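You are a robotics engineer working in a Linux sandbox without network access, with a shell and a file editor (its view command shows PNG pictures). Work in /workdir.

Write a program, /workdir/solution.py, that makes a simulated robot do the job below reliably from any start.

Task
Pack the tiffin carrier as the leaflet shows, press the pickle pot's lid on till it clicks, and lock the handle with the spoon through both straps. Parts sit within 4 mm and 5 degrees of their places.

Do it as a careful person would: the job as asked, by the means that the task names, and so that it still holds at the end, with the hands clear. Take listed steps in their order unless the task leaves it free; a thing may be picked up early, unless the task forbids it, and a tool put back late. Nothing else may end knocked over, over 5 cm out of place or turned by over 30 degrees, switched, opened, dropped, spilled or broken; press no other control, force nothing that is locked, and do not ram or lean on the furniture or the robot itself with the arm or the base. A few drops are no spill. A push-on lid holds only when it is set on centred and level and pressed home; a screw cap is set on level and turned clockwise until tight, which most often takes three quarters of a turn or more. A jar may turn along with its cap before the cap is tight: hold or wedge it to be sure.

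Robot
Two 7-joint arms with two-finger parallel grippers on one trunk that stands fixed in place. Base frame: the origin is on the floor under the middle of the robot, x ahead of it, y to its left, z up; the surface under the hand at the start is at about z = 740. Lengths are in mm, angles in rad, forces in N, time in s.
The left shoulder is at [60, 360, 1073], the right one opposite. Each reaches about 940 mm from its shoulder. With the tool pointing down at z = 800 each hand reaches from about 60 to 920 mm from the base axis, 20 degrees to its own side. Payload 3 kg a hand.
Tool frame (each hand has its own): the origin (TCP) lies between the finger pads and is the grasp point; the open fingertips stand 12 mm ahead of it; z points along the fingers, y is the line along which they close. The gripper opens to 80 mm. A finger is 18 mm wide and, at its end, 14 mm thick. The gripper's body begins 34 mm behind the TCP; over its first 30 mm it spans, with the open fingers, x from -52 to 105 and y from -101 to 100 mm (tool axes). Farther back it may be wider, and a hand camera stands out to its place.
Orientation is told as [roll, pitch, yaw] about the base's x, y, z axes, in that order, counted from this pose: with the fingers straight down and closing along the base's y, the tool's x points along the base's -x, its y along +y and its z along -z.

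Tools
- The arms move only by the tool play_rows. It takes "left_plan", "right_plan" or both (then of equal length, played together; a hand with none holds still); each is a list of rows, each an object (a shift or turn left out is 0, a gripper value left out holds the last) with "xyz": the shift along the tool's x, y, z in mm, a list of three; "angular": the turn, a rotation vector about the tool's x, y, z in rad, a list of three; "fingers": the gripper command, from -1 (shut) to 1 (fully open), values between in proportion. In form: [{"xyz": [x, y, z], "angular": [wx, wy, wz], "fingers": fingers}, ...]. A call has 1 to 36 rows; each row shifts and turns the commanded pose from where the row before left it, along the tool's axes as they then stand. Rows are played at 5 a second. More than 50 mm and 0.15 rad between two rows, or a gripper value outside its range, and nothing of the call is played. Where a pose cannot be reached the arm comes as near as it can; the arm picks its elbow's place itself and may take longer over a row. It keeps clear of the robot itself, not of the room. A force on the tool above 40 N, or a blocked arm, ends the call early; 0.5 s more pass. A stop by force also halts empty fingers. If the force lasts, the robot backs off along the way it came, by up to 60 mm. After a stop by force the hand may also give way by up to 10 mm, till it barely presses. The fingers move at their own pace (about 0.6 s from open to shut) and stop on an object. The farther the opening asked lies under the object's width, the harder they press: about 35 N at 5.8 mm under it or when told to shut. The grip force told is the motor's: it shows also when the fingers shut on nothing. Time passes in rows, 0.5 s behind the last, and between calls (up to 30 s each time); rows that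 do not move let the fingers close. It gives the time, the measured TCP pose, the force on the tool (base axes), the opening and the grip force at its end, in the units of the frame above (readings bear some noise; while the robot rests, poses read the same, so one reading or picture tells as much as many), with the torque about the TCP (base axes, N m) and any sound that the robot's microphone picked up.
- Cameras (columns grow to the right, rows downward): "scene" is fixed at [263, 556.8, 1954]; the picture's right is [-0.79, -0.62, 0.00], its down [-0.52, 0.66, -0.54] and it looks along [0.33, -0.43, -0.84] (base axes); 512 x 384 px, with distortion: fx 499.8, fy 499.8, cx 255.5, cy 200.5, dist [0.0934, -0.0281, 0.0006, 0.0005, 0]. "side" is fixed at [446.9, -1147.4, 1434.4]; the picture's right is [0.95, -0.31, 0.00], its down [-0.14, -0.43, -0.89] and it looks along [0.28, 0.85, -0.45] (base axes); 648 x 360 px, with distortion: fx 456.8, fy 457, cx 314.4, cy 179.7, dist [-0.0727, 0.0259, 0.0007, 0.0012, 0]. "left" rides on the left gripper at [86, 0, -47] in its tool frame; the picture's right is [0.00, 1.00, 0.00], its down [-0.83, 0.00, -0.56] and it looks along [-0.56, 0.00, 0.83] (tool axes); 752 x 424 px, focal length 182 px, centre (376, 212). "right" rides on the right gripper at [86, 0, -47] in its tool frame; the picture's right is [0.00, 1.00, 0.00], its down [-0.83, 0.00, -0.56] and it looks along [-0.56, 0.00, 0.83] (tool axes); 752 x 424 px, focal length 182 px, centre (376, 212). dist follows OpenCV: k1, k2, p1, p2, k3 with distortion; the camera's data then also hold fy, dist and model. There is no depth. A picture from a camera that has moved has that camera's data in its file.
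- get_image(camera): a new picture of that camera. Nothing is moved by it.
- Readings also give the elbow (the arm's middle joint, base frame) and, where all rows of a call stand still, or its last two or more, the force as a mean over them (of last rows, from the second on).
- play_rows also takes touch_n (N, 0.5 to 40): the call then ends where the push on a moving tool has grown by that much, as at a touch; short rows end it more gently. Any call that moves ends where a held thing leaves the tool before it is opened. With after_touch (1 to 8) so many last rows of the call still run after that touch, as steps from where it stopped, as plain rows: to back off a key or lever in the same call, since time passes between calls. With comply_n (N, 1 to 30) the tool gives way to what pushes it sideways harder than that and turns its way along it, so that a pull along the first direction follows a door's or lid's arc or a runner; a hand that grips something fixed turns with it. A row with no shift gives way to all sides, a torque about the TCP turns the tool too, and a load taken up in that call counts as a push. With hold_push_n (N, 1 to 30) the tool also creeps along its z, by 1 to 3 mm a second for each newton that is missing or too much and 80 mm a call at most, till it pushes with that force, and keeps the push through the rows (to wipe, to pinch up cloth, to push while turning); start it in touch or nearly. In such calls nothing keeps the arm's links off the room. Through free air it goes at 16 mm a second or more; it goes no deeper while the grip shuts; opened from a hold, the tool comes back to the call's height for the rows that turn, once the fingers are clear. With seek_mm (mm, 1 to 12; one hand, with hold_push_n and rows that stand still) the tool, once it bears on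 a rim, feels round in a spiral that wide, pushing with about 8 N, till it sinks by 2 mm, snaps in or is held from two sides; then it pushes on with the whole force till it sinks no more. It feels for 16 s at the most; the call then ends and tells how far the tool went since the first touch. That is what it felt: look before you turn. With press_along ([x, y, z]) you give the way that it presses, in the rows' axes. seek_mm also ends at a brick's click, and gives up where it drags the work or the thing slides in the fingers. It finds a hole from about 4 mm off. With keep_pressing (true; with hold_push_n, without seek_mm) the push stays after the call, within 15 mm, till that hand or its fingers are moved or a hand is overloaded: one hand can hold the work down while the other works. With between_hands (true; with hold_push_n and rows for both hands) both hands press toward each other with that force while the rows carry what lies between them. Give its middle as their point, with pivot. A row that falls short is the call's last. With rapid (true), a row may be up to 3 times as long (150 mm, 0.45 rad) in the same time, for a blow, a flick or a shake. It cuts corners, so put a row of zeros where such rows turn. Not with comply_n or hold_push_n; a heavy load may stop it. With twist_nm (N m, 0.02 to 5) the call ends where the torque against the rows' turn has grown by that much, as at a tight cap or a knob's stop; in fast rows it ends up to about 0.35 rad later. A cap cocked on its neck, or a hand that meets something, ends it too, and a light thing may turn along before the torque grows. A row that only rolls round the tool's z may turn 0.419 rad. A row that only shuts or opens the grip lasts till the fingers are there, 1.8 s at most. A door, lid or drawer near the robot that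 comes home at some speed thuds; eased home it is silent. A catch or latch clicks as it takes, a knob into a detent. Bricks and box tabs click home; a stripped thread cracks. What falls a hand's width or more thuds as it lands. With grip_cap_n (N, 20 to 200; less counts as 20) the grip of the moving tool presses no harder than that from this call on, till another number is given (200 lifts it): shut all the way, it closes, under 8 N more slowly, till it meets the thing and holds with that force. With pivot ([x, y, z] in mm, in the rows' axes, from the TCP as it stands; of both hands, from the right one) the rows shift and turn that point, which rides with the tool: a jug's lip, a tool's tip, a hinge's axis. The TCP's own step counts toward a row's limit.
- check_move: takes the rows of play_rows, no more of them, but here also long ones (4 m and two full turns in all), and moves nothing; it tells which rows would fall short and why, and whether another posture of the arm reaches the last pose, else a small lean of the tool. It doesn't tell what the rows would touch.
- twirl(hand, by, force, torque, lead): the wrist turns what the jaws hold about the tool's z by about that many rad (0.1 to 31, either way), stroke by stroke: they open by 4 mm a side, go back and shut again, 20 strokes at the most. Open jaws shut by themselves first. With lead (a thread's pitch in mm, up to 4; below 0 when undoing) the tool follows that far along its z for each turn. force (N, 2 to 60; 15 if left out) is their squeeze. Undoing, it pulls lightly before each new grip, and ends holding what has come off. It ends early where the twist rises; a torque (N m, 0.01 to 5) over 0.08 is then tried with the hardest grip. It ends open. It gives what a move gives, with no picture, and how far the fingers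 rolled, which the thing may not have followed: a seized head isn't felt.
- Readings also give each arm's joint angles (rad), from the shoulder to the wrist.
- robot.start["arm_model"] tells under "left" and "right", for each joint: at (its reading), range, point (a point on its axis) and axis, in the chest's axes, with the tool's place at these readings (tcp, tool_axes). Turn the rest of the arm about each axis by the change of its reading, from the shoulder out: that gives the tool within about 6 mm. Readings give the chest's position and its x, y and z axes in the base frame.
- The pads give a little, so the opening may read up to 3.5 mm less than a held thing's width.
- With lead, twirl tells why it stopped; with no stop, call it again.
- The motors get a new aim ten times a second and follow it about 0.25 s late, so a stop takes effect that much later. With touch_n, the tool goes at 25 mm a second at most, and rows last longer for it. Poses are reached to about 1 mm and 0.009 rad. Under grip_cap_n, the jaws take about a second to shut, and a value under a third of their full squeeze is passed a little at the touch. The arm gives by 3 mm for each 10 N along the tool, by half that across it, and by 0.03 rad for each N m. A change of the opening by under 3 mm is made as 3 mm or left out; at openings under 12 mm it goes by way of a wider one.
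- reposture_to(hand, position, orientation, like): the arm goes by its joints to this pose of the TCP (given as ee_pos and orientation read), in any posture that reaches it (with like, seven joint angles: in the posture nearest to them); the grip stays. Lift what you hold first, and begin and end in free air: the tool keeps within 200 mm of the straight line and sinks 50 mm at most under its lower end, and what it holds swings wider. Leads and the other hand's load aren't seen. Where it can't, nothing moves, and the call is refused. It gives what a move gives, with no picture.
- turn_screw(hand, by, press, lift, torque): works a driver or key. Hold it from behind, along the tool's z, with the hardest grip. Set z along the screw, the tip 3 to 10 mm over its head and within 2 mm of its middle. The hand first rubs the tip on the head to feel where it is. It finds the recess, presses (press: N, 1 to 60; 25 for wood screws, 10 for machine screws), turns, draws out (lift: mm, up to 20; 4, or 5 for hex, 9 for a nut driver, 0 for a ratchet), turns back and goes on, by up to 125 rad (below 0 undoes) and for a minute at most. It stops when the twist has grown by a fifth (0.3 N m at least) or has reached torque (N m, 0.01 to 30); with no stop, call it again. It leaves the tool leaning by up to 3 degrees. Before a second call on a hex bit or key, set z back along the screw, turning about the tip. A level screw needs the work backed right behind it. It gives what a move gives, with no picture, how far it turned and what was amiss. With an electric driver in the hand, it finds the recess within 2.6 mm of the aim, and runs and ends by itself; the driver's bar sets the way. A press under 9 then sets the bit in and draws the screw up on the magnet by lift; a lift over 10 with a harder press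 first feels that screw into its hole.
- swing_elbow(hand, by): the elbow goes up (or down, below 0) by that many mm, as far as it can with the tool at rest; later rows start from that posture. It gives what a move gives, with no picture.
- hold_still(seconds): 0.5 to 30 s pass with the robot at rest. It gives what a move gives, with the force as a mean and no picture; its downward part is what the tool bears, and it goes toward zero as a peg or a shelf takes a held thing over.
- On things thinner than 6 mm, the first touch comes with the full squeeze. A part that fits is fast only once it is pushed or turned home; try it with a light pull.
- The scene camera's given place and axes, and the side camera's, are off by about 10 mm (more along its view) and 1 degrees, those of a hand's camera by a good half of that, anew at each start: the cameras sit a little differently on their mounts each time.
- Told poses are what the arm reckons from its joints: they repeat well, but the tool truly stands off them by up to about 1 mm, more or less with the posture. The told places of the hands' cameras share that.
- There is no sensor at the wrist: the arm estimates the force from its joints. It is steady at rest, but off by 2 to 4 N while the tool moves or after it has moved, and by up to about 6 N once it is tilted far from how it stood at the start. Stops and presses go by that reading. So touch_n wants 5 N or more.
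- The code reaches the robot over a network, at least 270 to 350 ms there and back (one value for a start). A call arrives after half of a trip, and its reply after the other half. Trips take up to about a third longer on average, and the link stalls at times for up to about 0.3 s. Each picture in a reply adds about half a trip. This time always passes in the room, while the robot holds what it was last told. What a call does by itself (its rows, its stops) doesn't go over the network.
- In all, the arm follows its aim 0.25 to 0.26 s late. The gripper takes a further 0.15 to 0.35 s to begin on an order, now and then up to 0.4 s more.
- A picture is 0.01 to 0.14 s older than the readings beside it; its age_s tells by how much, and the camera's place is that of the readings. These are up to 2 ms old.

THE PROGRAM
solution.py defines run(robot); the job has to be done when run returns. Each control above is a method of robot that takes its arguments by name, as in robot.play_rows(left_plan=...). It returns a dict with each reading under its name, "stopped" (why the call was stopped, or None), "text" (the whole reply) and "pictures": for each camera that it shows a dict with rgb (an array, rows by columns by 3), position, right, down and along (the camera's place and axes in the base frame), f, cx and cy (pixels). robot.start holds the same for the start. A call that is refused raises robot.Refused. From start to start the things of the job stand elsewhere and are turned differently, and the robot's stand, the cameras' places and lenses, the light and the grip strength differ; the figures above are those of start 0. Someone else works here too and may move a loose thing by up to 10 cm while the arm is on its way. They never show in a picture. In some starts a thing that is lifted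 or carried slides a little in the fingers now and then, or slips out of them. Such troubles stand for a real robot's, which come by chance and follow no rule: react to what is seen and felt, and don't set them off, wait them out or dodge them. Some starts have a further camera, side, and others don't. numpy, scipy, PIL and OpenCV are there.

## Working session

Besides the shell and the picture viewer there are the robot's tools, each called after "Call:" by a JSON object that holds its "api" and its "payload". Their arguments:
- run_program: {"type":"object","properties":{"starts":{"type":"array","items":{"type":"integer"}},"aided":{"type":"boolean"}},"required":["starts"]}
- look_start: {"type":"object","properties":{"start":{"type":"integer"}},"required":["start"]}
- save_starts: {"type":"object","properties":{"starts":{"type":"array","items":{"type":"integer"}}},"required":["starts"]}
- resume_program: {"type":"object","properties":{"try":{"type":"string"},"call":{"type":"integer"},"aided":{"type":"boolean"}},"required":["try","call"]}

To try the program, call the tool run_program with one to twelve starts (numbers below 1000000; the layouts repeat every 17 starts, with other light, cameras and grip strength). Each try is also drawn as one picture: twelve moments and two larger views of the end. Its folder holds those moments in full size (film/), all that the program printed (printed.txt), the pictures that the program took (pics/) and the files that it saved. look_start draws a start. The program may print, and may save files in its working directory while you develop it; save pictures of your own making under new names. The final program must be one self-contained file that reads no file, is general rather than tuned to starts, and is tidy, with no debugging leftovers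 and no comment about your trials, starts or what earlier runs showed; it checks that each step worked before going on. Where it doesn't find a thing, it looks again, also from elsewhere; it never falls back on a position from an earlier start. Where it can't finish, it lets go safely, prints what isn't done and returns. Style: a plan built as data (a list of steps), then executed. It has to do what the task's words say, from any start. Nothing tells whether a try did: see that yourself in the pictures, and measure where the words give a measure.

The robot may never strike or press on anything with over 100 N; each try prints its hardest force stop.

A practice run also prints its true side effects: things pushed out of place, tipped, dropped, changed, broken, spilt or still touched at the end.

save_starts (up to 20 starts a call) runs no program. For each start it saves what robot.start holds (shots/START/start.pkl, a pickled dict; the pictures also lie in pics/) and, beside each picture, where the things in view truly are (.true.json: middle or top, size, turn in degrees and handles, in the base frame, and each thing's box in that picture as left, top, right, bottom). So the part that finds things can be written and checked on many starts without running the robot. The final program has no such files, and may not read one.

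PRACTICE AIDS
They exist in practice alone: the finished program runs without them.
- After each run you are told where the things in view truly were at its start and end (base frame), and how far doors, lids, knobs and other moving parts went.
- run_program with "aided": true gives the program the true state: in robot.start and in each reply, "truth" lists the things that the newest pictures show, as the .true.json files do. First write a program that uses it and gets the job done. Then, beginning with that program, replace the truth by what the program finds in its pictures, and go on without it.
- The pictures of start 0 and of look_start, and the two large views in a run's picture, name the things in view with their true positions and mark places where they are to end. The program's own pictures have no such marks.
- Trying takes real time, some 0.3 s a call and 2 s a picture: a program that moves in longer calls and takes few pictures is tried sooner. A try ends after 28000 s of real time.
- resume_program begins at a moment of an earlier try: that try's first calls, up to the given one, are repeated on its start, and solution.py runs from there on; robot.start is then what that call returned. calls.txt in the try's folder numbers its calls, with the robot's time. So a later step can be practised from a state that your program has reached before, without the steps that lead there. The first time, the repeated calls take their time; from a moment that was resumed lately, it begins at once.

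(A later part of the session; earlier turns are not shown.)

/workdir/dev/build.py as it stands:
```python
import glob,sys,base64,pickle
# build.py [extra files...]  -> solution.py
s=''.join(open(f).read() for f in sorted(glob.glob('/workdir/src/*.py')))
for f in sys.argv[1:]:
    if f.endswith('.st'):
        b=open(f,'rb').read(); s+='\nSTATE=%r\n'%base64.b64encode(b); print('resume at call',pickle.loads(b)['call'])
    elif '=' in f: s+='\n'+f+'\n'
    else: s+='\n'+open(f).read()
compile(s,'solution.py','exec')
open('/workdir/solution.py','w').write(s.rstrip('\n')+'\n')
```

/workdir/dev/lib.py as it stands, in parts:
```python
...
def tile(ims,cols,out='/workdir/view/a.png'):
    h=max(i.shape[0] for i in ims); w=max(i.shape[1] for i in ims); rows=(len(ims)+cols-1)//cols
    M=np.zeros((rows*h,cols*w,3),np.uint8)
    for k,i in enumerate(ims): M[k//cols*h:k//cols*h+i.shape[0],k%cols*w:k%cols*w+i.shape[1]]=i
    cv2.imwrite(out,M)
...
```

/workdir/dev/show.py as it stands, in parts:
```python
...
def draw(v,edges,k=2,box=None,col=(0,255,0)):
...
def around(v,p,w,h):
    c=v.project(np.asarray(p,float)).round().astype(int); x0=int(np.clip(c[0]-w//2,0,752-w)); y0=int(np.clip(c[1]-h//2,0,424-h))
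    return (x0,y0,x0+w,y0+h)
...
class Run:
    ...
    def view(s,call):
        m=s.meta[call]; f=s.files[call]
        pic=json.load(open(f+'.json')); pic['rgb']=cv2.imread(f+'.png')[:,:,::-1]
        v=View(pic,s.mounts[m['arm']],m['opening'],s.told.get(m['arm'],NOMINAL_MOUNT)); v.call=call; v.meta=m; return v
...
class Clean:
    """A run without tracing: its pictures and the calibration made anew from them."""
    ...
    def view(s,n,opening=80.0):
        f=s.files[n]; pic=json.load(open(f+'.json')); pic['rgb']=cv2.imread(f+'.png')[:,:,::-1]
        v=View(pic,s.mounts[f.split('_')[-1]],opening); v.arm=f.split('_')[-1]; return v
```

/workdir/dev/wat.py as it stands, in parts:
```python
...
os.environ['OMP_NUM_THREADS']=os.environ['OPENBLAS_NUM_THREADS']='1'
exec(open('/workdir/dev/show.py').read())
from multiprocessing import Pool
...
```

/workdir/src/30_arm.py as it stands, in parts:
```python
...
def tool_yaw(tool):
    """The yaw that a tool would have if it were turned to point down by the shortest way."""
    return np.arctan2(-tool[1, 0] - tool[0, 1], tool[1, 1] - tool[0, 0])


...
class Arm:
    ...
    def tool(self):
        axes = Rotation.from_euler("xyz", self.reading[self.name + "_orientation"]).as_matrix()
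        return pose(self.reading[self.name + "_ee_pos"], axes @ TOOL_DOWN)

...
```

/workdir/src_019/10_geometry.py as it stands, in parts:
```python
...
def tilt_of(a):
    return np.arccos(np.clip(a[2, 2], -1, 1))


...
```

View /workdir/view/a.png

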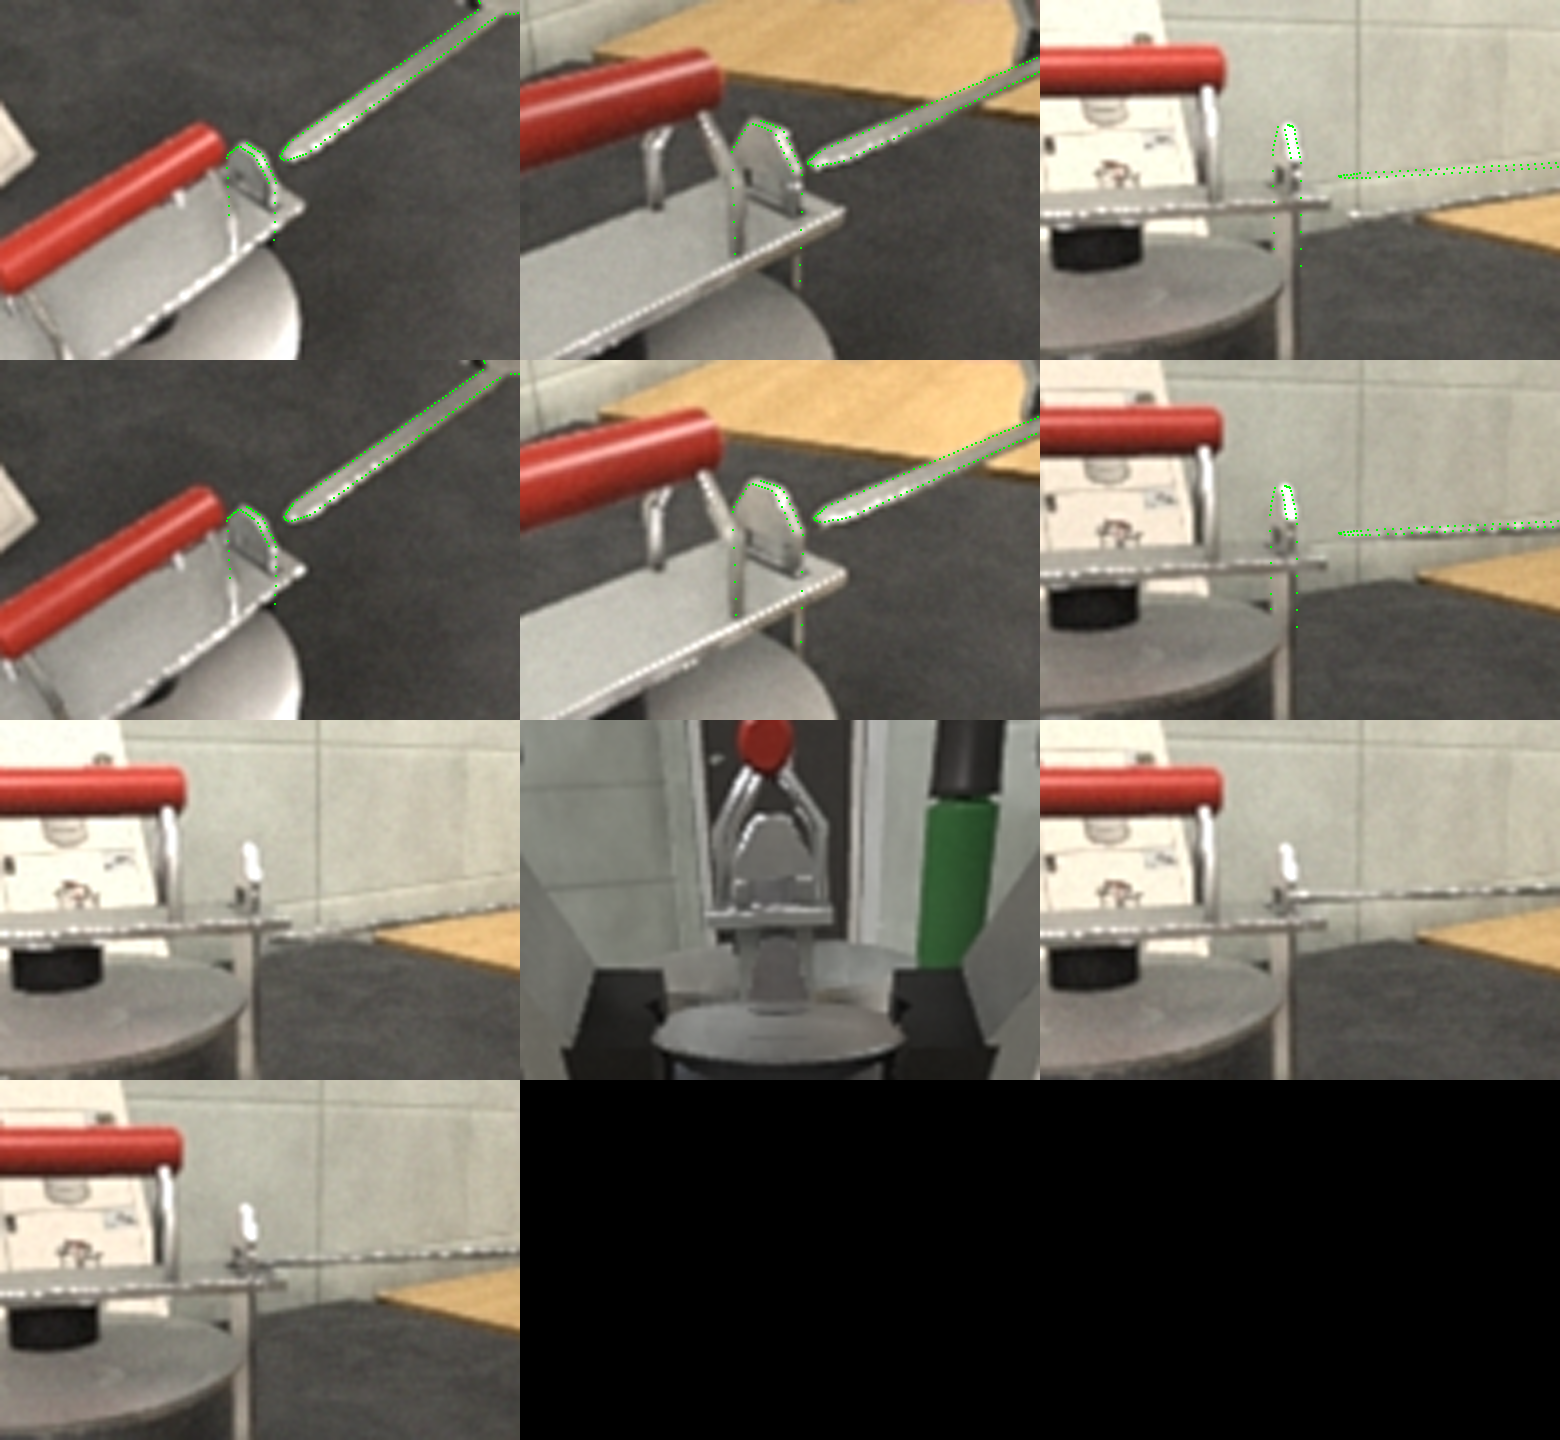

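```bash
cd /workdir; python3 dev/build.py; awk 'length>120' solution.py; cp solution.py dev/clean_048.py
```

```text
(no output)
```

Call:
{"api": "run_program", "payload": {"starts": [200005,200006,200007,200008,200009,200010,200011,200012,200013,200014,200015,200016], "aided": false}}

```text
start 200005: the program ran to its end; ended at 618 s after 399 calls; force stops 0; side effects: none; picture: runs/048_start200005/film.png
truly, at the start (base frame, mm): tiffin frame middle [831.0, -1.0, 837.0], turned -177.0 degrees; chicken rice tin middle [651.0, 153.0, 766.0], turned -88.0 degrees; curry tin middle [831.0, -208.0, 766.0], turned 103.0 degrees; salad tin middle [846.0, 207.0, 766.0], turned 78.0 degrees; pickle pot middle [746.0, 353.0, 754.0], turned 118.0 degrees; tiffin lid middle [661.0, -288.0, 754.0], turned -31.0 degrees; tiffin handle middle [830.0, -376.0, 765.0], turned 74.0 degrees; tiffin spoon middle [653.0, -28.0, 759.0], turned -75.0 degrees; pickle pot lid middle [656.0, 379.0, 746.0], turned -33.0 degrees; spoon rest middle [653.0, -28.0, 749.0], turned -75.0 degrees
truly, at the end (base frame, mm): tiffin frame middle [735.0, 42.0, 837.0], turned -110.0 degrees; chicken rice tin middle [735.0, 43.0, 770.0], turned -88.0 degrees; curry tin middle [735.0, 42.0, 816.0], turned 122.0 degrees; salad tin middle [735.0, 42.0, 862.0], turned 38.0 degrees; pickle pot middle [735.0, 42.0, 860.0], turned 48.0 degrees; tiffin lid middle [734.0, 42.0, 896.0], turned 142.0 degrees; tiffin handle middle [734.0, 42.0, 935.0], turned 70.0 degrees; tiffin spoon middle [730.0, 31.0, 915.0], turned -109.0 degrees; pickle pot lid middle [735.0, 42.0, 872.0], turned -103.0 degrees
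Trying to lay the tiffin lid on the salad tin: a move ended early (stopped in row 28 (right hand): the held thing left the tool; the commanded pose is now the measured one).
The tiffin carrier is packed and locked.

start 200006: the program ran to its end; ended at 675 s after 437 calls; force stops 0; side effects: none; picture: runs/048_start200006/film.png
truly, at the start (base frame, mm): tiffin frame middle [814.0, 30.0, 837.0], turned 44.0 degrees; chicken rice tin middle [664.0, 269.0, 766.0], turned -92.0 degrees; curry tin middle [808.0, -133.0, 766.0], turned 179.0 degrees; salad tin middle [825.0, 257.0, 766.0], turned -179.0 degrees; pickle pot middle [683.0, 490.0, 754.0], turned -124.0 degrees; tiffin lid middle [612.0, -159.0, 754.0], turned -90.0 degrees; tiffin handle middle [720.0, -372.0, 765.0], turned -80.0 degrees; tiffin spoon middle [605.0, 94.0, 759.0], turned -110.0 degrees; pickle pot lid middle [589.0, 429.0, 746.0], turned -44.0 degrees; spoon rest middle [605.0, 94.0, 749.0], turned -110.0 degrees
truly, at the end (base frame, mm): tiffin frame middle [698.0, 73.0, 837.0], turned 71.0 degrees; chicken rice tin middle [698.0, 73.0, 770.0], turned -171.0 degrees; curry tin middle [697.0, 73.0, 816.0], turned -160.0 degrees; salad tin middle [698.0, 73.0, 862.0], turned 91.0 degrees; pickle pot middle [698.0, 73.0, 860.0], turned 156.0 degrees; tiffin lid middle [698.0, 73.0, 896.0], turned -117.0 degrees; tiffin handle middle [698.0, 73.0, 935.0], turned 72.0 degrees; tiffin spoon middle [694.0, 61.0, 915.0], turned -109.0 degrees; pickle pot lid middle [698.0, 73.0, 872.0], turned -122.0 degrees
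Trying to stand the frame where both hands reach it: a move ended early (stopped in row 6 (right hand): the held thing left the tool; the commanded pose is now the measured one).
Trying to slip the handle over both straps: a move ended early (stopped in row 23 (right hand): the held thing left the tool; the commanded pose is now the measured one).
The tiffin carrier is packed and locked.

start 200007: the program ran to its end; ended at 710 s after 452 calls; force stops 0; side effects: none; picture: runs/048_start200007/film.png
truly, at the start (base frame, mm): tiffin frame middle [802.0, -85.0, 837.0], turned -75.0 degrees; chicken rice tin middle [676.0, 281.0, 766.0], turned -172.0 degrees; curry tin middle [804.0, -369.0, 766.0], turned -65.0 degrees; salad tin middle [737.0, 72.0, 766.0], turned 177.0 degrees; pickle pot middle [791.0, 230.0, 754.0], turned 23.0 degrees; tiffin lid middle [627.0, -173.0, 754.0], turned -108.0 degrees; tiffin handle middle [619.0, -311.0, 765.0], turned 11.0 degrees; tiffin spoon middle [596.0, 22.0, 759.0], turned -101.0 degrees; pickle pot lid middle [630.0, 420.0, 746.0], turned -74.0 degrees; spoon rest middle [596.0, 22.0, 749.0], turned -101.0 degrees
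truly, at the end (base frame, mm): tiffin frame middle [750.0, -86.0, 837.0], turned -94.0 degrees; chicken rice tin middle [750.0, -86.0, 770.0], turned 95.0 degrees; curry tin middle [751.0, -85.0, 816.0], turned 20.0 degrees; salad tin middle [752.0, -86.0, 862.0], turned 172.0 degrees; pickle pot middle [752.0, -85.0, 860.0], turned 19.0 degrees; tiffin lid middle [751.0, -85.0, 896.0], turned -92.0 degrees; tiffin handle middle [751.0, -85.0, 935.0], turned 85.0 degrees; tiffin spoon middle [749.0, -99.0, 915.0], turned -95.0 degrees; pickle pot lid middle [752.0, -85.0, 872.0], turned -147.0 degrees
The tiffin carrier is packed and locked.

start 200008: the program ran to its end; ended at 723 s after 454 calls; force stops 0; side effects: none; picture: runs/048_start200008/film.png
truly, at the start (base frame, mm): tiffin frame middle [751.0, 225.0, 837.0], turned -89.0 degrees; chicken rice tin middle [653.0, 412.0, 766.0], turned -87.0 degrees; curry tin middle [839.0, 6.0, 766.0], turned -26.0 degrees; salad tin middle [808.0, 396.0, 766.0], turned 25.0 degrees; pickle pot middle [665.0, 519.0, 754.0], turned -1.0 degrees; tiffin lid middle [614.0, -17.0, 754.0], turned -80.0 degrees; tiffin handle middle [760.0, -194.0, 765.0], turned 125.0 degrees; tiffin spoon middle [609.0, 189.0, 759.0], turned -106.0 degrees; pickle pot lid middle [750.0, 573.0, 746.0], turned -47.0 degrees
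truly, at the end (base frame, mm): tiffin frame middle [729.0, 217.0, 837.0], turned -111.0 degrees; chicken rice tin middle [729.0, 218.0, 770.0], turned -36.0 degrees; curry tin middle [729.0, 216.0, 816.0], turned -168.0 degrees; salad tin middle [729.0, 217.0, 862.0], turned -131.0 degrees; tiffin lid middle [729.0, 217.0, 896.0], turned -21.0 degrees; tiffin handle middle [729.0, 217.0, 935.0], turned -110.0 degrees; tiffin spoon middle [723.0, 206.0, 915.0], turned -111.0 degrees; pickle pot lid middle [729.0, 216.0, 872.0], turned -38.0 degrees
Trying to set the salad tin on the curry tin: the salad tin is not where it was.
Trying to set the salad tin on the curry tin: a move ended early (stopped in row 5 (left hand): the held thing left the tool; the commanded pose is now the measured one).
The tiffin carrier is packed and locked.

start 200009: the program ran to its end; ended at 569 s after 381 calls; force stops 0; side effects: none; picture: runs/048_start200009/film.png
truly, at the start (base frame, mm): tiffin frame middle [772.0, 64.0, 837.0], turned -90.0 degrees; chicken rice tin middle [642.0, 296.0, 766.0], turned 104.0 degrees; curry tin middle [791.0, -137.0, 766.0], turned -91.0 degrees; salad tin middle [848.0, 328.0, 766.0], turned -77.0 degrees; pickle pot middle [846.0, 468.0, 754.0], turned -64.0 degrees; tiffin lid middle [627.0, -119.0, 754.0], turned -166.0 degrees; tiffin handle middle [659.0, -332.0, 765.0], turned -72.0 degrees; tiffin spoon middle [585.0, 98.0, 759.0], turned -76.0 degrees; pickle pot lid middle [743.0, 465.0, 746.0], turned 8.0 degrees; spoon rest middle [585.0, 98.0, 749.0], turned -76.0 degrees
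truly, at the end (base frame, mm): tiffin frame middle [676.0, 125.0, 837.0], turned -110.0 degrees; chicken rice tin middle [677.0, 125.0, 770.0], turned 3.0 degrees; curry tin middle [677.0, 125.0, 816.0], turned -41.0 degrees; salad tin middle [678.0, 125.0, 862.0], turned 172.0 degrees; pickle pot middle [677.0, 125.0, 860.0], turned -156.0 degrees; tiffin lid middle [677.0, 125.0, 896.0], turned 165.0 degrees; tiffin handle middle [676.0, 125.0, 935.0], turned 70.0 degrees; tiffin spoon middle [672.0, 113.0, 915.0], turned -110.0 degrees; pickle pot lid middle [677.0, 125.0, 872.0], turned -72.0 degrees
The tiffin carrier is packed and locked.

start 200010: the program ran to its end; ended at 663 s after 434 calls; force stops 0; side effects: none; picture: runs/048_start200010/film.png
truly, at the start (base frame, mm): tiffin frame middle [775.0, -163.0, 837.0], turned -8.0 degrees; chicken rice tin middle [652.0, 23.0, 766.0], turned -63.0 degrees; curry tin middle [843.0, -380.0, 766.0], turned 13.0 degrees; salad tin middle [825.0, 30.0, 766.0], turned 60.0 degrees; pickle pot middle [604.0, 157.0, 754.0], turned -136.0 degrees; tiffin lid middle [670.0, -384.0, 754.0], turned -12.0 degrees; tiffin handle middle [648.0, -578.0, 765.0], turned 160.0 degrees; tiffin spoon middle [655.0, -192.0, 759.0], turned -87.0 degrees; pickle pot lid middle [685.0, 263.0, 746.0], turned 37.0 degrees; spoon rest middle [655.0, -192.0, 749.0], turned -87.0 degrees
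truly, at the end (base frame, mm): tiffin frame middle [736.0, -89.0, 837.0], turned -90.0 degrees; chicken rice tin middle [736.0, -88.0, 770.0], turned -13.0 degrees; curry tin middle [735.0, -89.0, 816.0], turned 73.0 degrees; salad tin middle [735.0, -90.0, 862.0], turned 50.0 degrees; pickle pot middle [735.0, -89.0, 860.0], turned -128.0 degrees; tiffin lid middle [735.0, -89.0, 896.0], turned 37.0 degrees; tiffin handle middle [735.0, -90.0, 935.0], turned -90.0 degrees; tiffin spoon middle [736.0, -101.0, 915.0], turned -90.0 degrees; pickle pot lid middle [735.0, -90.0, 872.0], turned -14.0 degrees
Trying to slip the handle over both straps: a move ended early (stopped in row 16 (right hand): the held thing left the tool; the commanded pose is now the measured one).
Trying to lock the handle with the spoon through both straps: the spoon is not where it was.
The tiffin carrier is packed and locked.

start 200011: the program ran to its end; ended at 644 s after 432 calls; force stops 0; side effects: none; picture: runs/048_start200011/film.png
truly, at the start (base frame, mm): tiffin frame middle [813.0, 85.0, 837.0], turned -96.0 degrees; chicken rice tin middle [581.0, 283.0, 766.0], turned -84.0 degrees; curry tin middle [831.0, -162.0, 766.0], turned -132.0 degrees; salad tin middle [840.0, 252.0, 766.0], turned -111.0 degrees; pickle pot middle [691.0, 276.0, 754.0], turned 40.0 degrees; tiffin lid middle [636.0, -198.0, 754.0], turned -78.0 degrees; tiffin handle middle [656.0, -354.0, 765.0], turned -78.0 degrees; tiffin spoon middle [627.0, 18.0, 759.0], turned -116.0 degrees; pickle pot lid middle [734.0, 414.0, 746.0], turned 4.0 degrees; spoon rest middle [627.0, 18.0, 749.0], turned -116.0 degrees
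truly, at the end (base frame, mm): tiffin frame middle [725.0, -19.0, 837.0], turned -109.0 degrees; chicken rice tin middle [725.0, -19.0, 770.0], turned 172.0 degrees; curry tin middle [725.0, -19.0, 816.0], turned -172.0 degrees; salad tin middle [725.0, -21.0, 862.0], turned -170.0 degrees; pickle pot middle [725.0, -20.0, 860.0], turned -19.0 degrees; tiffin lid middle [725.0, -19.0, 896.0], turned -67.0 degrees; tiffin handle middle [725.0, -19.0, 935.0], turned 71.0 degrees; tiffin spoon middle [721.0, -32.0, 915.0], turned -109.0 degrees; pickle pot lid middle [725.0, -20.0, 872.0], turned -65.0 degrees
Trying to lay the tiffin lid on the salad tin: a move ended early (stopped in row 7 (right hand): the held thing left the tool; the commanded pose is now the measured one).
The tiffin carrier is packed and locked.

start 200012: the program ran to its end; ended at 809 s after 488 calls; force stops 0; side effects: none; picture: runs/048_start200012/film.png
truly, at the start (base frame, mm): tiffin frame middle [730.0, 1.0, 837.0], turned -57.0 degrees; chicken rice tin middle [658.0, 214.0, 766.0], turned -37.0 degrees; curry tin middle [790.0, -207.0, 766.0], turned 178.0 degrees; salad tin middle [919.0, 189.0, 766.0], turned -147.0 degrees; pickle pot middle [846.0, 370.0, 754.0], turned 6.0 degrees; tiffin lid middle [653.0, -184.0, 754.0], turned 3.0 degrees; tiffin handle middle [639.0, -366.0, 765.0], turned 53.0 degrees; tiffin spoon middle [584.0, -2.0, 759.0], turned -79.0 degrees; pickle pot lid middle [708.0, 347.0, 746.0], turned 91.0 degrees; spoon rest middle [584.0, -2.0, 749.0], turned -79.0 degrees
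truly, at the end (base frame, mm): tiffin frame middle [706.0, 24.0, 837.0], turned -111.0 degrees; chicken rice tin middle [707.0, 23.0, 770.0], turned -127.0 degrees; curry tin middle [707.0, 24.0, 816.0], turned -134.0 degrees; salad tin middle [707.0, 24.0, 862.0], turned -96.0 degrees; pickle pot middle [706.0, 24.0, 860.0], turned -64.0 degrees; tiffin lid middle [707.0, 25.0, 896.0], turned 13.0 degrees; tiffin handle middle [706.0, 24.0, 935.0], turned 70.0 degrees; tiffin spoon middle [605.0, -76.0, 756.0], turned -93.0 degrees; pickle pot lid middle [706.0, 24.0, 872.0], turned 25.0 degrees
Trying to lock the handle with the spoon through both straps: a move ended early (stopped in row 7 (right hand): the held thing left the tool; the commanded pose is now the measured one).
Trying to lock the handle with the spoon through both straps: the spoon is not where it was.
Trying to lock the handle with the spoon through both straps: the spoon is not where it was.
Trying to lock the handle with the spoon through both straps: the spoon is not where it was.
Trying to lock the handle with the spoon through both straps: the spoon is not where it was.
Trying to lock the handle with the spoon through both straps: the spoon is not where it was.
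Trying to lock the handle with the spoon through both straps: the spoon is not where it was.
Trying to lock the handle with the spoon through both straps: the spoon is not where it was.
Trying to lock the handle with the spoon through both straps: the spoon is not where it was.
Trying to lock the handle with the spoon through both straps: the spoon is not where it was.
Not done: lock the handle with the spoon through both straps; see that the spoon lies in its place; take the hands away.

start 200013: the program ran to its end; ended at 796 s after 507 calls; force stops 0; side effects: none; picture: runs/048_start200013/film.png
truly, at the start (base frame, mm): tiffin frame middle [809.0, 120.0, 837.0], turned -46.0 degrees; chicken rice tin middle [626.0, 280.0, 766.0], turned 94.0 degrees; curry tin middle [907.0, -106.0, 766.0], turned -104.0 degrees; salad tin middle [952.0, 286.0, 766.0], turned -91.0 degrees; pickle pot middle [776.0, 446.0, 754.0], turned 22.0 degrees; tiffin lid middle [670.0, -316.0, 754.0], turned 147.0 degrees; tiffin handle middle [815.0, -334.0, 765.0], turned -65.0 degrees; tiffin spoon middle [669.0, -93.0, 759.0], turned -93.0 degrees; pickle pot lid middle [679.0, 439.0, 746.0], turned -140.0 degrees; spoon rest middle [669.0, -93.0, 749.0], turned -93.0 degrees
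truly, at the end (base frame, mm): tiffin frame middle [648.0, 83.0, 837.0], turned -111.0 degrees; chicken rice tin middle [649.0, 83.0, 770.0], turned -6.0 degrees; curry tin middle [649.0, 83.0, 816.0], turned -128.0 degrees; salad tin middle [650.0, 83.0, 862.0], turned -11.0 degrees; pickle pot middle [650.0, 82.0, 860.0], turned -58.0 degrees; tiffin lid middle [649.0, 83.0, 896.0], turned 177.0 degrees; tiffin handle middle [649.0, 82.0, 935.0], turned 70.0 degrees; tiffin spoon middle [644.0, 70.0, 915.0], turned -110.0 degrees; pickle pot lid middle [650.0, 82.0, 872.0], turned 140.0 degrees
Trying to set the rice tin in the frame: the frame is not where it was.
Trying to lock the handle with the spoon through both straps: the spoon is not where it was.
The tiffin carrier is packed and locked.

start 200014: the program ran to its end; ended at 545 s after 362 calls; force stops 0; side effects: none; picture: runs/048_start200014/film.png
truly, at the start (base frame, mm): tiffin frame middle [749.0, 50.0, 837.0], turned 66.0 degrees; chicken rice tin middle [634.0, 248.0, 766.0], turned 124.0 degrees; curry tin middle [797.0, -173.0, 766.0], turned 77.0 degrees; salad tin middle [829.0, 277.0, 766.0], turned -107.0 degrees; pickle pot middle [602.0, 460.0, 754.0], turned 25.0 degrees; tiffin lid middle [629.0, -179.0, 754.0], turned -63.0 degrees; tiffin handle middle [728.0, -387.0, 765.0], turned 34.0 degrees; tiffin spoon middle [586.0, 28.0, 759.0], turned -119.0 degrees; pickle pot lid middle [801.0, 435.0, 746.0], turned 59.0 degrees; spoon rest middle [586.0, 28.0, 749.0], turned -119.0 degrees
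truly, at the end (base frame, mm): tiffin frame middle [750.0, 50.0, 837.0], turned 65.0 degrees; chicken rice tin middle [751.0, 50.0, 770.0], turned 30.0 degrees; curry tin middle [751.0, 51.0, 816.0], turned 112.0 degrees; salad tin middle [751.0, 50.0, 862.0], turned 168.0 degrees; pickle pot middle [750.0, 50.0, 860.0], turned -61.0 degrees; tiffin lid middle [751.0, 50.0, 896.0], turned -26.0 degrees; tiffin handle middle [750.0, 50.0, 935.0], turned 65.0 degrees; tiffin spoon middle [744.0, 41.0, 915.0], turned -115.0 degrees; pickle pot lid middle [750.0, 50.0, 872.0], turned -26.0 degrees
The tiffin carrier is packed and locked.

start 200015: the program ran to its end; ended at 604 s after 395 calls; force stops 0; side effects: none; picture: runs/048_start200015/film.png
truly, at the start (base frame, mm): tiffin frame middle [756.0, 14.0, 837.0], turned 147.0 degrees; chicken rice tin middle [676.0, 271.0, 766.0], turned 82.0 degrees; curry tin middle [807.0, -190.0, 766.0], turned 98.0 degrees; salad tin middle [838.0, 246.0, 766.0], turned -13.0 degrees; pickle pot middle [695.0, 158.0, 754.0], turned -98.0 degrees; tiffin lid middle [639.0, -206.0, 754.0], turned 158.0 degrees; tiffin handle middle [679.0, -446.0, 765.0], turned 130.0 degrees; tiffin spoon middle [599.0, 66.0, 759.0], turned -70.0 degrees; pickle pot lid middle [819.0, 363.0, 746.0], turned 119.0 degrees; spoon rest middle [599.0, 66.0, 749.0], turned -70.0 degrees
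truly, at the end (base frame, mm): tiffin frame middle [783.0, 75.0, 837.0], turned 90.0 degrees; chicken rice tin middle [784.0, 75.0, 770.0], turned 2.0 degrees; curry tin middle [783.0, 74.0, 816.0], turned 168.0 degrees; salad tin middle [783.0, 75.0, 862.0], turned -44.0 degrees; pickle pot middle [782.0, 75.0, 860.0], turned -139.0 degrees; tiffin lid middle [783.0, 75.0, 896.0], turned -122.0 degrees; tiffin handle middle [783.0, 74.0, 935.0], turned -90.0 degrees; tiffin spoon middle [782.0, 62.0, 915.0], turned -90.0 degrees; pickle pot lid middle [782.0, 75.0, 872.0], turned 69.0 degrees
The tiffin carrier is packed and locked.

start 200016: the program ran to its end; ended at 621 s after 377 calls; force stops 0; side effects: none; picture: runs/048_start200016/film.png
truly, at the start (base frame, mm): tiffin frame middle [819.0, 104.0, 837.0], turned 45.0 degrees; chicken rice tin middle [639.0, 364.0, 766.0], turned 105.0 degrees; curry tin middle [750.0, -137.0, 766.0], turned 176.0 degrees; salad tin middle [806.0, 282.0, 766.0], turned -103.0 degrees; pickle pot middle [741.0, 516.0, 754.0], turned -30.0 degrees; tiffin lid middle [595.0, -100.0, 754.0], turned 118.0 degrees; tiffin handle middle [812.0, -325.0, 765.0], turned 60.0 degrees; tiffin spoon middle [559.0, 169.0, 759.0], turned -85.0 degrees; pickle pot lid middle [676.0, 205.0, 746.0], turned -98.0 degrees; spoon rest middle [559.0, 169.0, 749.0], turned -85.0 degrees
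truly, at the end (base frame, mm): tiffin frame middle [736.0, 83.0, 837.0], turned 70.0 degrees; chicken rice tin middle [737.0, 83.0, 770.0], turned 6.0 degrees; curry tin middle [737.0, 83.0, 816.0], turned -123.0 degrees; salad tin middle [737.0, 82.0, 862.0], turned -162.0 degrees; pickle pot middle [737.0, 82.0, 860.0], turned -109.0 degrees; tiffin lid middle [738.0, 82.0, 896.0], turned 89.0 degrees; tiffin handle middle [737.0, 82.0, 935.0], turned 69.0 degrees; tiffin spoon middle [733.0, 71.0, 915.0], turned -109.0 degrees; pickle pot lid middle [737.0, 82.0, 872.0], turned -138.0 degrees
The tiffin carrier is packed and locked.
```

```bash
cd /workdir; cat > /tmp/d6.py <<'EOF'
exec(open('/workdir/dev/show.py').read())
np.set_printoptions(precision=1,sign=' ',floatmode='fixed')
C=Clean('048_start200012'); pickle.dump(C,open('/tmp/C.pk','wb'))
ns=list(C.files)[-62:-40]
for n in ns:
    v=C.view(n); print(n,v.arm,v.tool[:3,3],np.degrees([tool_yaw(v.tool),np.pi-tilt_of(v.tool)]))
ims=[]
for n in ns[3:15]:
    v=C.view(n); im=draw(v,[],2,around(v,(600,-50,750),260,180)); cv2.putText(im,str(n),(5,20),0,.7,(0,255,255),2); ims.append(im)
tile(ims,3)
EOF
python3 /tmp/d6.py; sed -n 140,305p src/40_parts.py
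```

```text
356 right [ 706.7   23.5  958.0] [ 69.7   0.4]
362 right [ 706.6   23.5  963.3] [ 69.7   0.2]
364 right [ 706.8   23.4  987.8] [ 69.6   0.2]
366 right [  706.5    23.4  1023.1] [ 69.7   0.2]
369 right [598.8 -77.8 871.2] [ 100.4   22.0]
371 right [598.6 -78.6 804.8] [ 100.4   22.0]
373 right [598.8 -79.5 760.8] [ 101.0   22.0]
377 right [598.5 -79.1 774.8] [ 100.9   22.0]
387 right [ 575.4 -113.5  990.3] [ 25.8  14.1]
389 right [518.0 -53.1 990.6] [-24.5   0.4]
391 right [ 585.9 -194.3  990.6] [ 75.5   0.6]
394 right [ 600.6 -153.4  862.4] [ 85.6  10.2]
396 right [ 601.8 -154.5  797.3] [ 87.0  10.1]
398 right [ 600.9 -155.9  754.7] [ 86.9  10.1]
404 right [571.4 -94.7 989.9] [ 27.6  14.5]
406 right [512.4 -37.6 990.4] [-22.5   0.9]
408 right [ 584.4 -176.1  990.6] [ 77.2   0.4]
411 right [ 601.7 -153.9  862.1] [ 85.5  10.0]
413 right [ 601.1 -154.8  798.3] [ 86.8   9.9]
415 right [ 601.5 -155.2  754.5] [ 87.3   9.9]
421 right [569.6 -97.1 988.0] [ 27.7  14.0]
423 right [513.2 -37.1 990.8] [-22.7   0.9]
    return edges


def frame_outline(eye, filled=0.0, low=14.0):
    """Edges of the frame, filled with tins up to a height; the straps from low upward."""
    base = facing(circle(62.0, 4.0, 120, **STEEL), eye, low=0.05 if filled else -1)
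    edges = [base.only(np.abs(base.points[:, 1]) > 14)] + strap_outline(eye, -1, low) + strap_outline(eye, 1, low)
    return [not_behind(part, eye, in_drum(TIN_RADIUS + 0.5, 8, filled)) for part in edges] if filled else edges


def leaflet_outline(eye):
    """The leaflet is a tent of card.  Its origin lies in the middle of its front edge."""
    edges = [line((0, -205, 1), (0, 205, 1), -X, 8, **STEEL)]
    for sign in (-1, 1):
        foot, ridge = np.array([0, sign * 210, 0]), np.array([96, sign * 210, 265])
        knee = foot + 0.15 * (ridge - foot)
        edges += [line(foot, knee, sign * Y, 4, weight=2, **STEEL), line(knee, ridge, sign * Y, 10)]
    return edges


@dataclass
class Solid:
    """An upright column with a rounded, oblong footprint."""
    place: np.ndarray
    half: tuple
    rounding: float
    top: float

    def at(self, place):
        return Solid(place @ self.place, self.half, self.rounding, self.top)

    @property
    def summit(self):
        return self.place[2, 3] + self.top

    def offsets(self, points):
        """How far points lie beside the column, and how far above it."""
        x, y, z = np.moveaxis(points - self.place[:3, 3], -1, 0)
        cos, sin = np.cos(yaw_of(self.place)), np.sin(yaw_of(self.place))
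        along, across = np.abs(cos * x + sin * y) - self.half[0], np.abs(cos * y - sin * x) - self.half[1]
        return np.hypot(np.maximum(along, 0), np.maximum(across, 0)) - self.rounding, z - self.top

    def distance(self, points):
        beside, above = self.offsets(points)
        return np.hypot(np.maximum(beside, 0), np.maximum(above, 0)) + np.minimum(np.maximum(beside, above), 0)

    def underside(self):
        """Points spread over the footprint."""
        reach = np.add(self.half, self.rounding)
        grid = box_corners(*(np.linspace(-r, r, int(r / 9) + 2) for r in reach), (0,))
        over = np.maximum(np.abs(grid[:, :2]) - self.half, 0)
        grid[:, :2] -= np.sign(grid[:, :2]) * unit(over) * np.maximum(norm(over) - self.rounding, 0)[:, None]
        return carry(self.place, grid)


def column(radius, top, half=(0, 0), at=(0, 0, 0)):
    return Solid(pose(at), half, radius, top)


@dataclass(eq=False)
class Hold:
    """A way to hold a part: the tool's pose in the part's frame and what speaks against it."""
    grip: np.ndarray
    cost: float = 0.0


LEANS = {0: 0, -12: 0.3, -24: 1.8, -36: 4, 12: 6, 18: 10}     # farther forward, the camera sinks below a rim


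def holds(point, yaws, leans=LEANS, rolls={0: 0}):
    """Holds at a point.  Leans, and rolls about the part's x, are given in degrees with their cost."""
    return [Hold(pose(point, rotation(rad(roll) * X)) @ tool_pose((0, 0, 0), rad(yaw), rad(lean)),
                 leans[lean] + rolls[roll]) for yaw, lean, roll in itertools.product(yaws, leans, rolls)]


@dataclass(eq=False)
class Part:
    name: str
    outline: callable
    solids: list
    turns: int                  # in how many turns about z it looks the same
    holds: list = None
    width: float = None         # between the shut fingers
    gape: float = None          # opening of the fingers round it
    seat: np.ndarray = None     # its place in the frame
    hue: float = None           # of the food in it, in degrees
    squeeze: float = FIRM       # the most that it bears
    heights: tuple = (0.0,)     # at which its origin may lie over the table
    lying: np.ndarray = None    # if it has fallen over: the pose of its upright form in this one

    def body(self):
        """Convex clouds of points that span the part."""
        return [np.vstack([solid.underside(), solid.underside() + solid.top * Z]) for solid in self.solids]


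ROUND = 36


def tin(name, seat, hue):
    return Part(name, tin_outline, [column(TIN_RADIUS, TIN_HEIGHT)], ROUND,
                holds((0, 56, 49.5), (0, 180)), 3.5, 26, pose(seat * Z), hue)


FRAME = Part("frame", frame_outline,
             [column(62, 10)] + [column(0, STRAP_TOP, (1.5, 12), (x, 0, 0)) for x in (-STRAP_AT, STRAP_AT)], 2,
             holds((STRAP_AT, 0, 175), (90, -90), {**LEANS, 28: 12, 40: 15}), 3, 30)
RICE, CURRY, SALAD = tin("rice tin", 4, 42), tin("curry tin", 50, 12), tin("salad tin", 96, 78)
POT = Part("pickle pot", pot_outline, [column(22, 28)], ROUND,
           holds((0, 0, 25), (0,)), 44, 49, pose(106 * Z), squeeze=GENTLE)
POT_LID = Part("pot lid", pot_lid_outline, [column(24, 11)], ROUND,
               holds((0, 0, 12.5), (0,), {**LEANS, 24: 11}), 46.5, 60, pose(127.5 * Z), squeeze=GENTLE)
LID = Part("tiffin lid", lid_outline, [column(TIN_RADIUS, 12), column(14, 28)], ROUND,
           holds((0, 0, 24.5), (0,)), 27, 46, pose(142 * Z))
HANDLE = Part("handle", handle_outline, [column(0, 4, (71, 19)), column(8, 50, (36, 9))], 2,
              holds((0, 0, 38.5), (0,), {-12: 0, 0: 0.5, -24: 1.5, 20: 12}, {0: 0, -14: 2, 14: 2, -28: 6, 28: 6}),
              15, 36, pose(170 * Z))
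SPOON = Part("spoon", spoon_outline, [column(5, 1, (95, 0)), column(15, 1, (7, 0), (BOWL_AT, 0, 0))], 1,
             holds((BOWL_AT, 0, 0), (180,), {15: 0, 22: 0.2}) + holds((BOWL_AT, 0, 8), (180,), {10: 30}),
             27.5, 46, pose((12, 0, 177)), heights=(20.5, 4.5))
HOOKS = holds((0, 86, 38), (0, 180), {0: 0}, {-20: 0})     # wide open, with one finger inside a tin's rim
SPOON_REST = column(0, 18, (60, 16), (0, 0, -SPOON.heights[0]))
LEAFLET = Part("leaflet", leaflet_outline,
               [column(0, 53 * (k + 1), (96 - 19 * k, 210), (96, 0, 0)) for k in range(5)], 1)
TINS = [RICE, CURRY, SALAD]
CONTENTS = TINS + [POT, POT_LID, LID, HANDLE, SPOON]
FALLEN = [replace(POT_LID, lying=pose(11 * Z, rotation(np.pi * X))),
          Part(HANDLE.name, handle_side_outline, [column(0, 38, (71, 2), (0, -23, 0)), column(0, 36, (42, 25))], 1,
               holds((54, -23.5, 32), (180,), {0: 0, 12: 2, -12: 3})
               + holds((-54, -23.5, 32), (0,), {0: 0, 12: 2, -12: 3}), 4, 26, lying=ON_SIDE)]


def forms(part):
    """A part standing upright, and then the ways in which it may lie after a fall."""
    return [form for form in [FRAME, LEAFLET] + CONTENTS + FALLEN if form.name == part.name]


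def carrier_outline(packed, low=14.0):
    """The outline of the frame with these parts in it: straps, base and the uppermost tin or lid."""
    tiers = [part for part in TINS + [LID] if part in packed]

    def outline(eye):
        if not tiers:
            return frame_outline(eye, 0, low)
        top = tiers[-1]
        edges = [edges.at(top.seat) for edges in top.outline(eye - top.seat[:3, 3])]
        return edges + frame_outline(eye, top.seat[2, 3] + top.solids[0].top - 3, low)

    return outline


def straps_outline(eye):
    """The straps' heads over the packed tins."""
    return frame_outline(eye, 150, 150)


def head_outline(eye):
    """The top of the packed carrier: straps, lid and handle."""
    return straps_outline(eye) + [edges.at(part.seat) for part in (LID, HANDLE)
                                  for edges in part.outline(eye - part.seat[:3, 3])]


def spoon_pose(frame, tip):
    """The spoon in line with the slots, its tip at this x of the frame."""
    return frame @ pose((tip - SPOON_TIP, 0, (SLOT_LOW + SLOT_HIGH) / 2 + 0.5))
```

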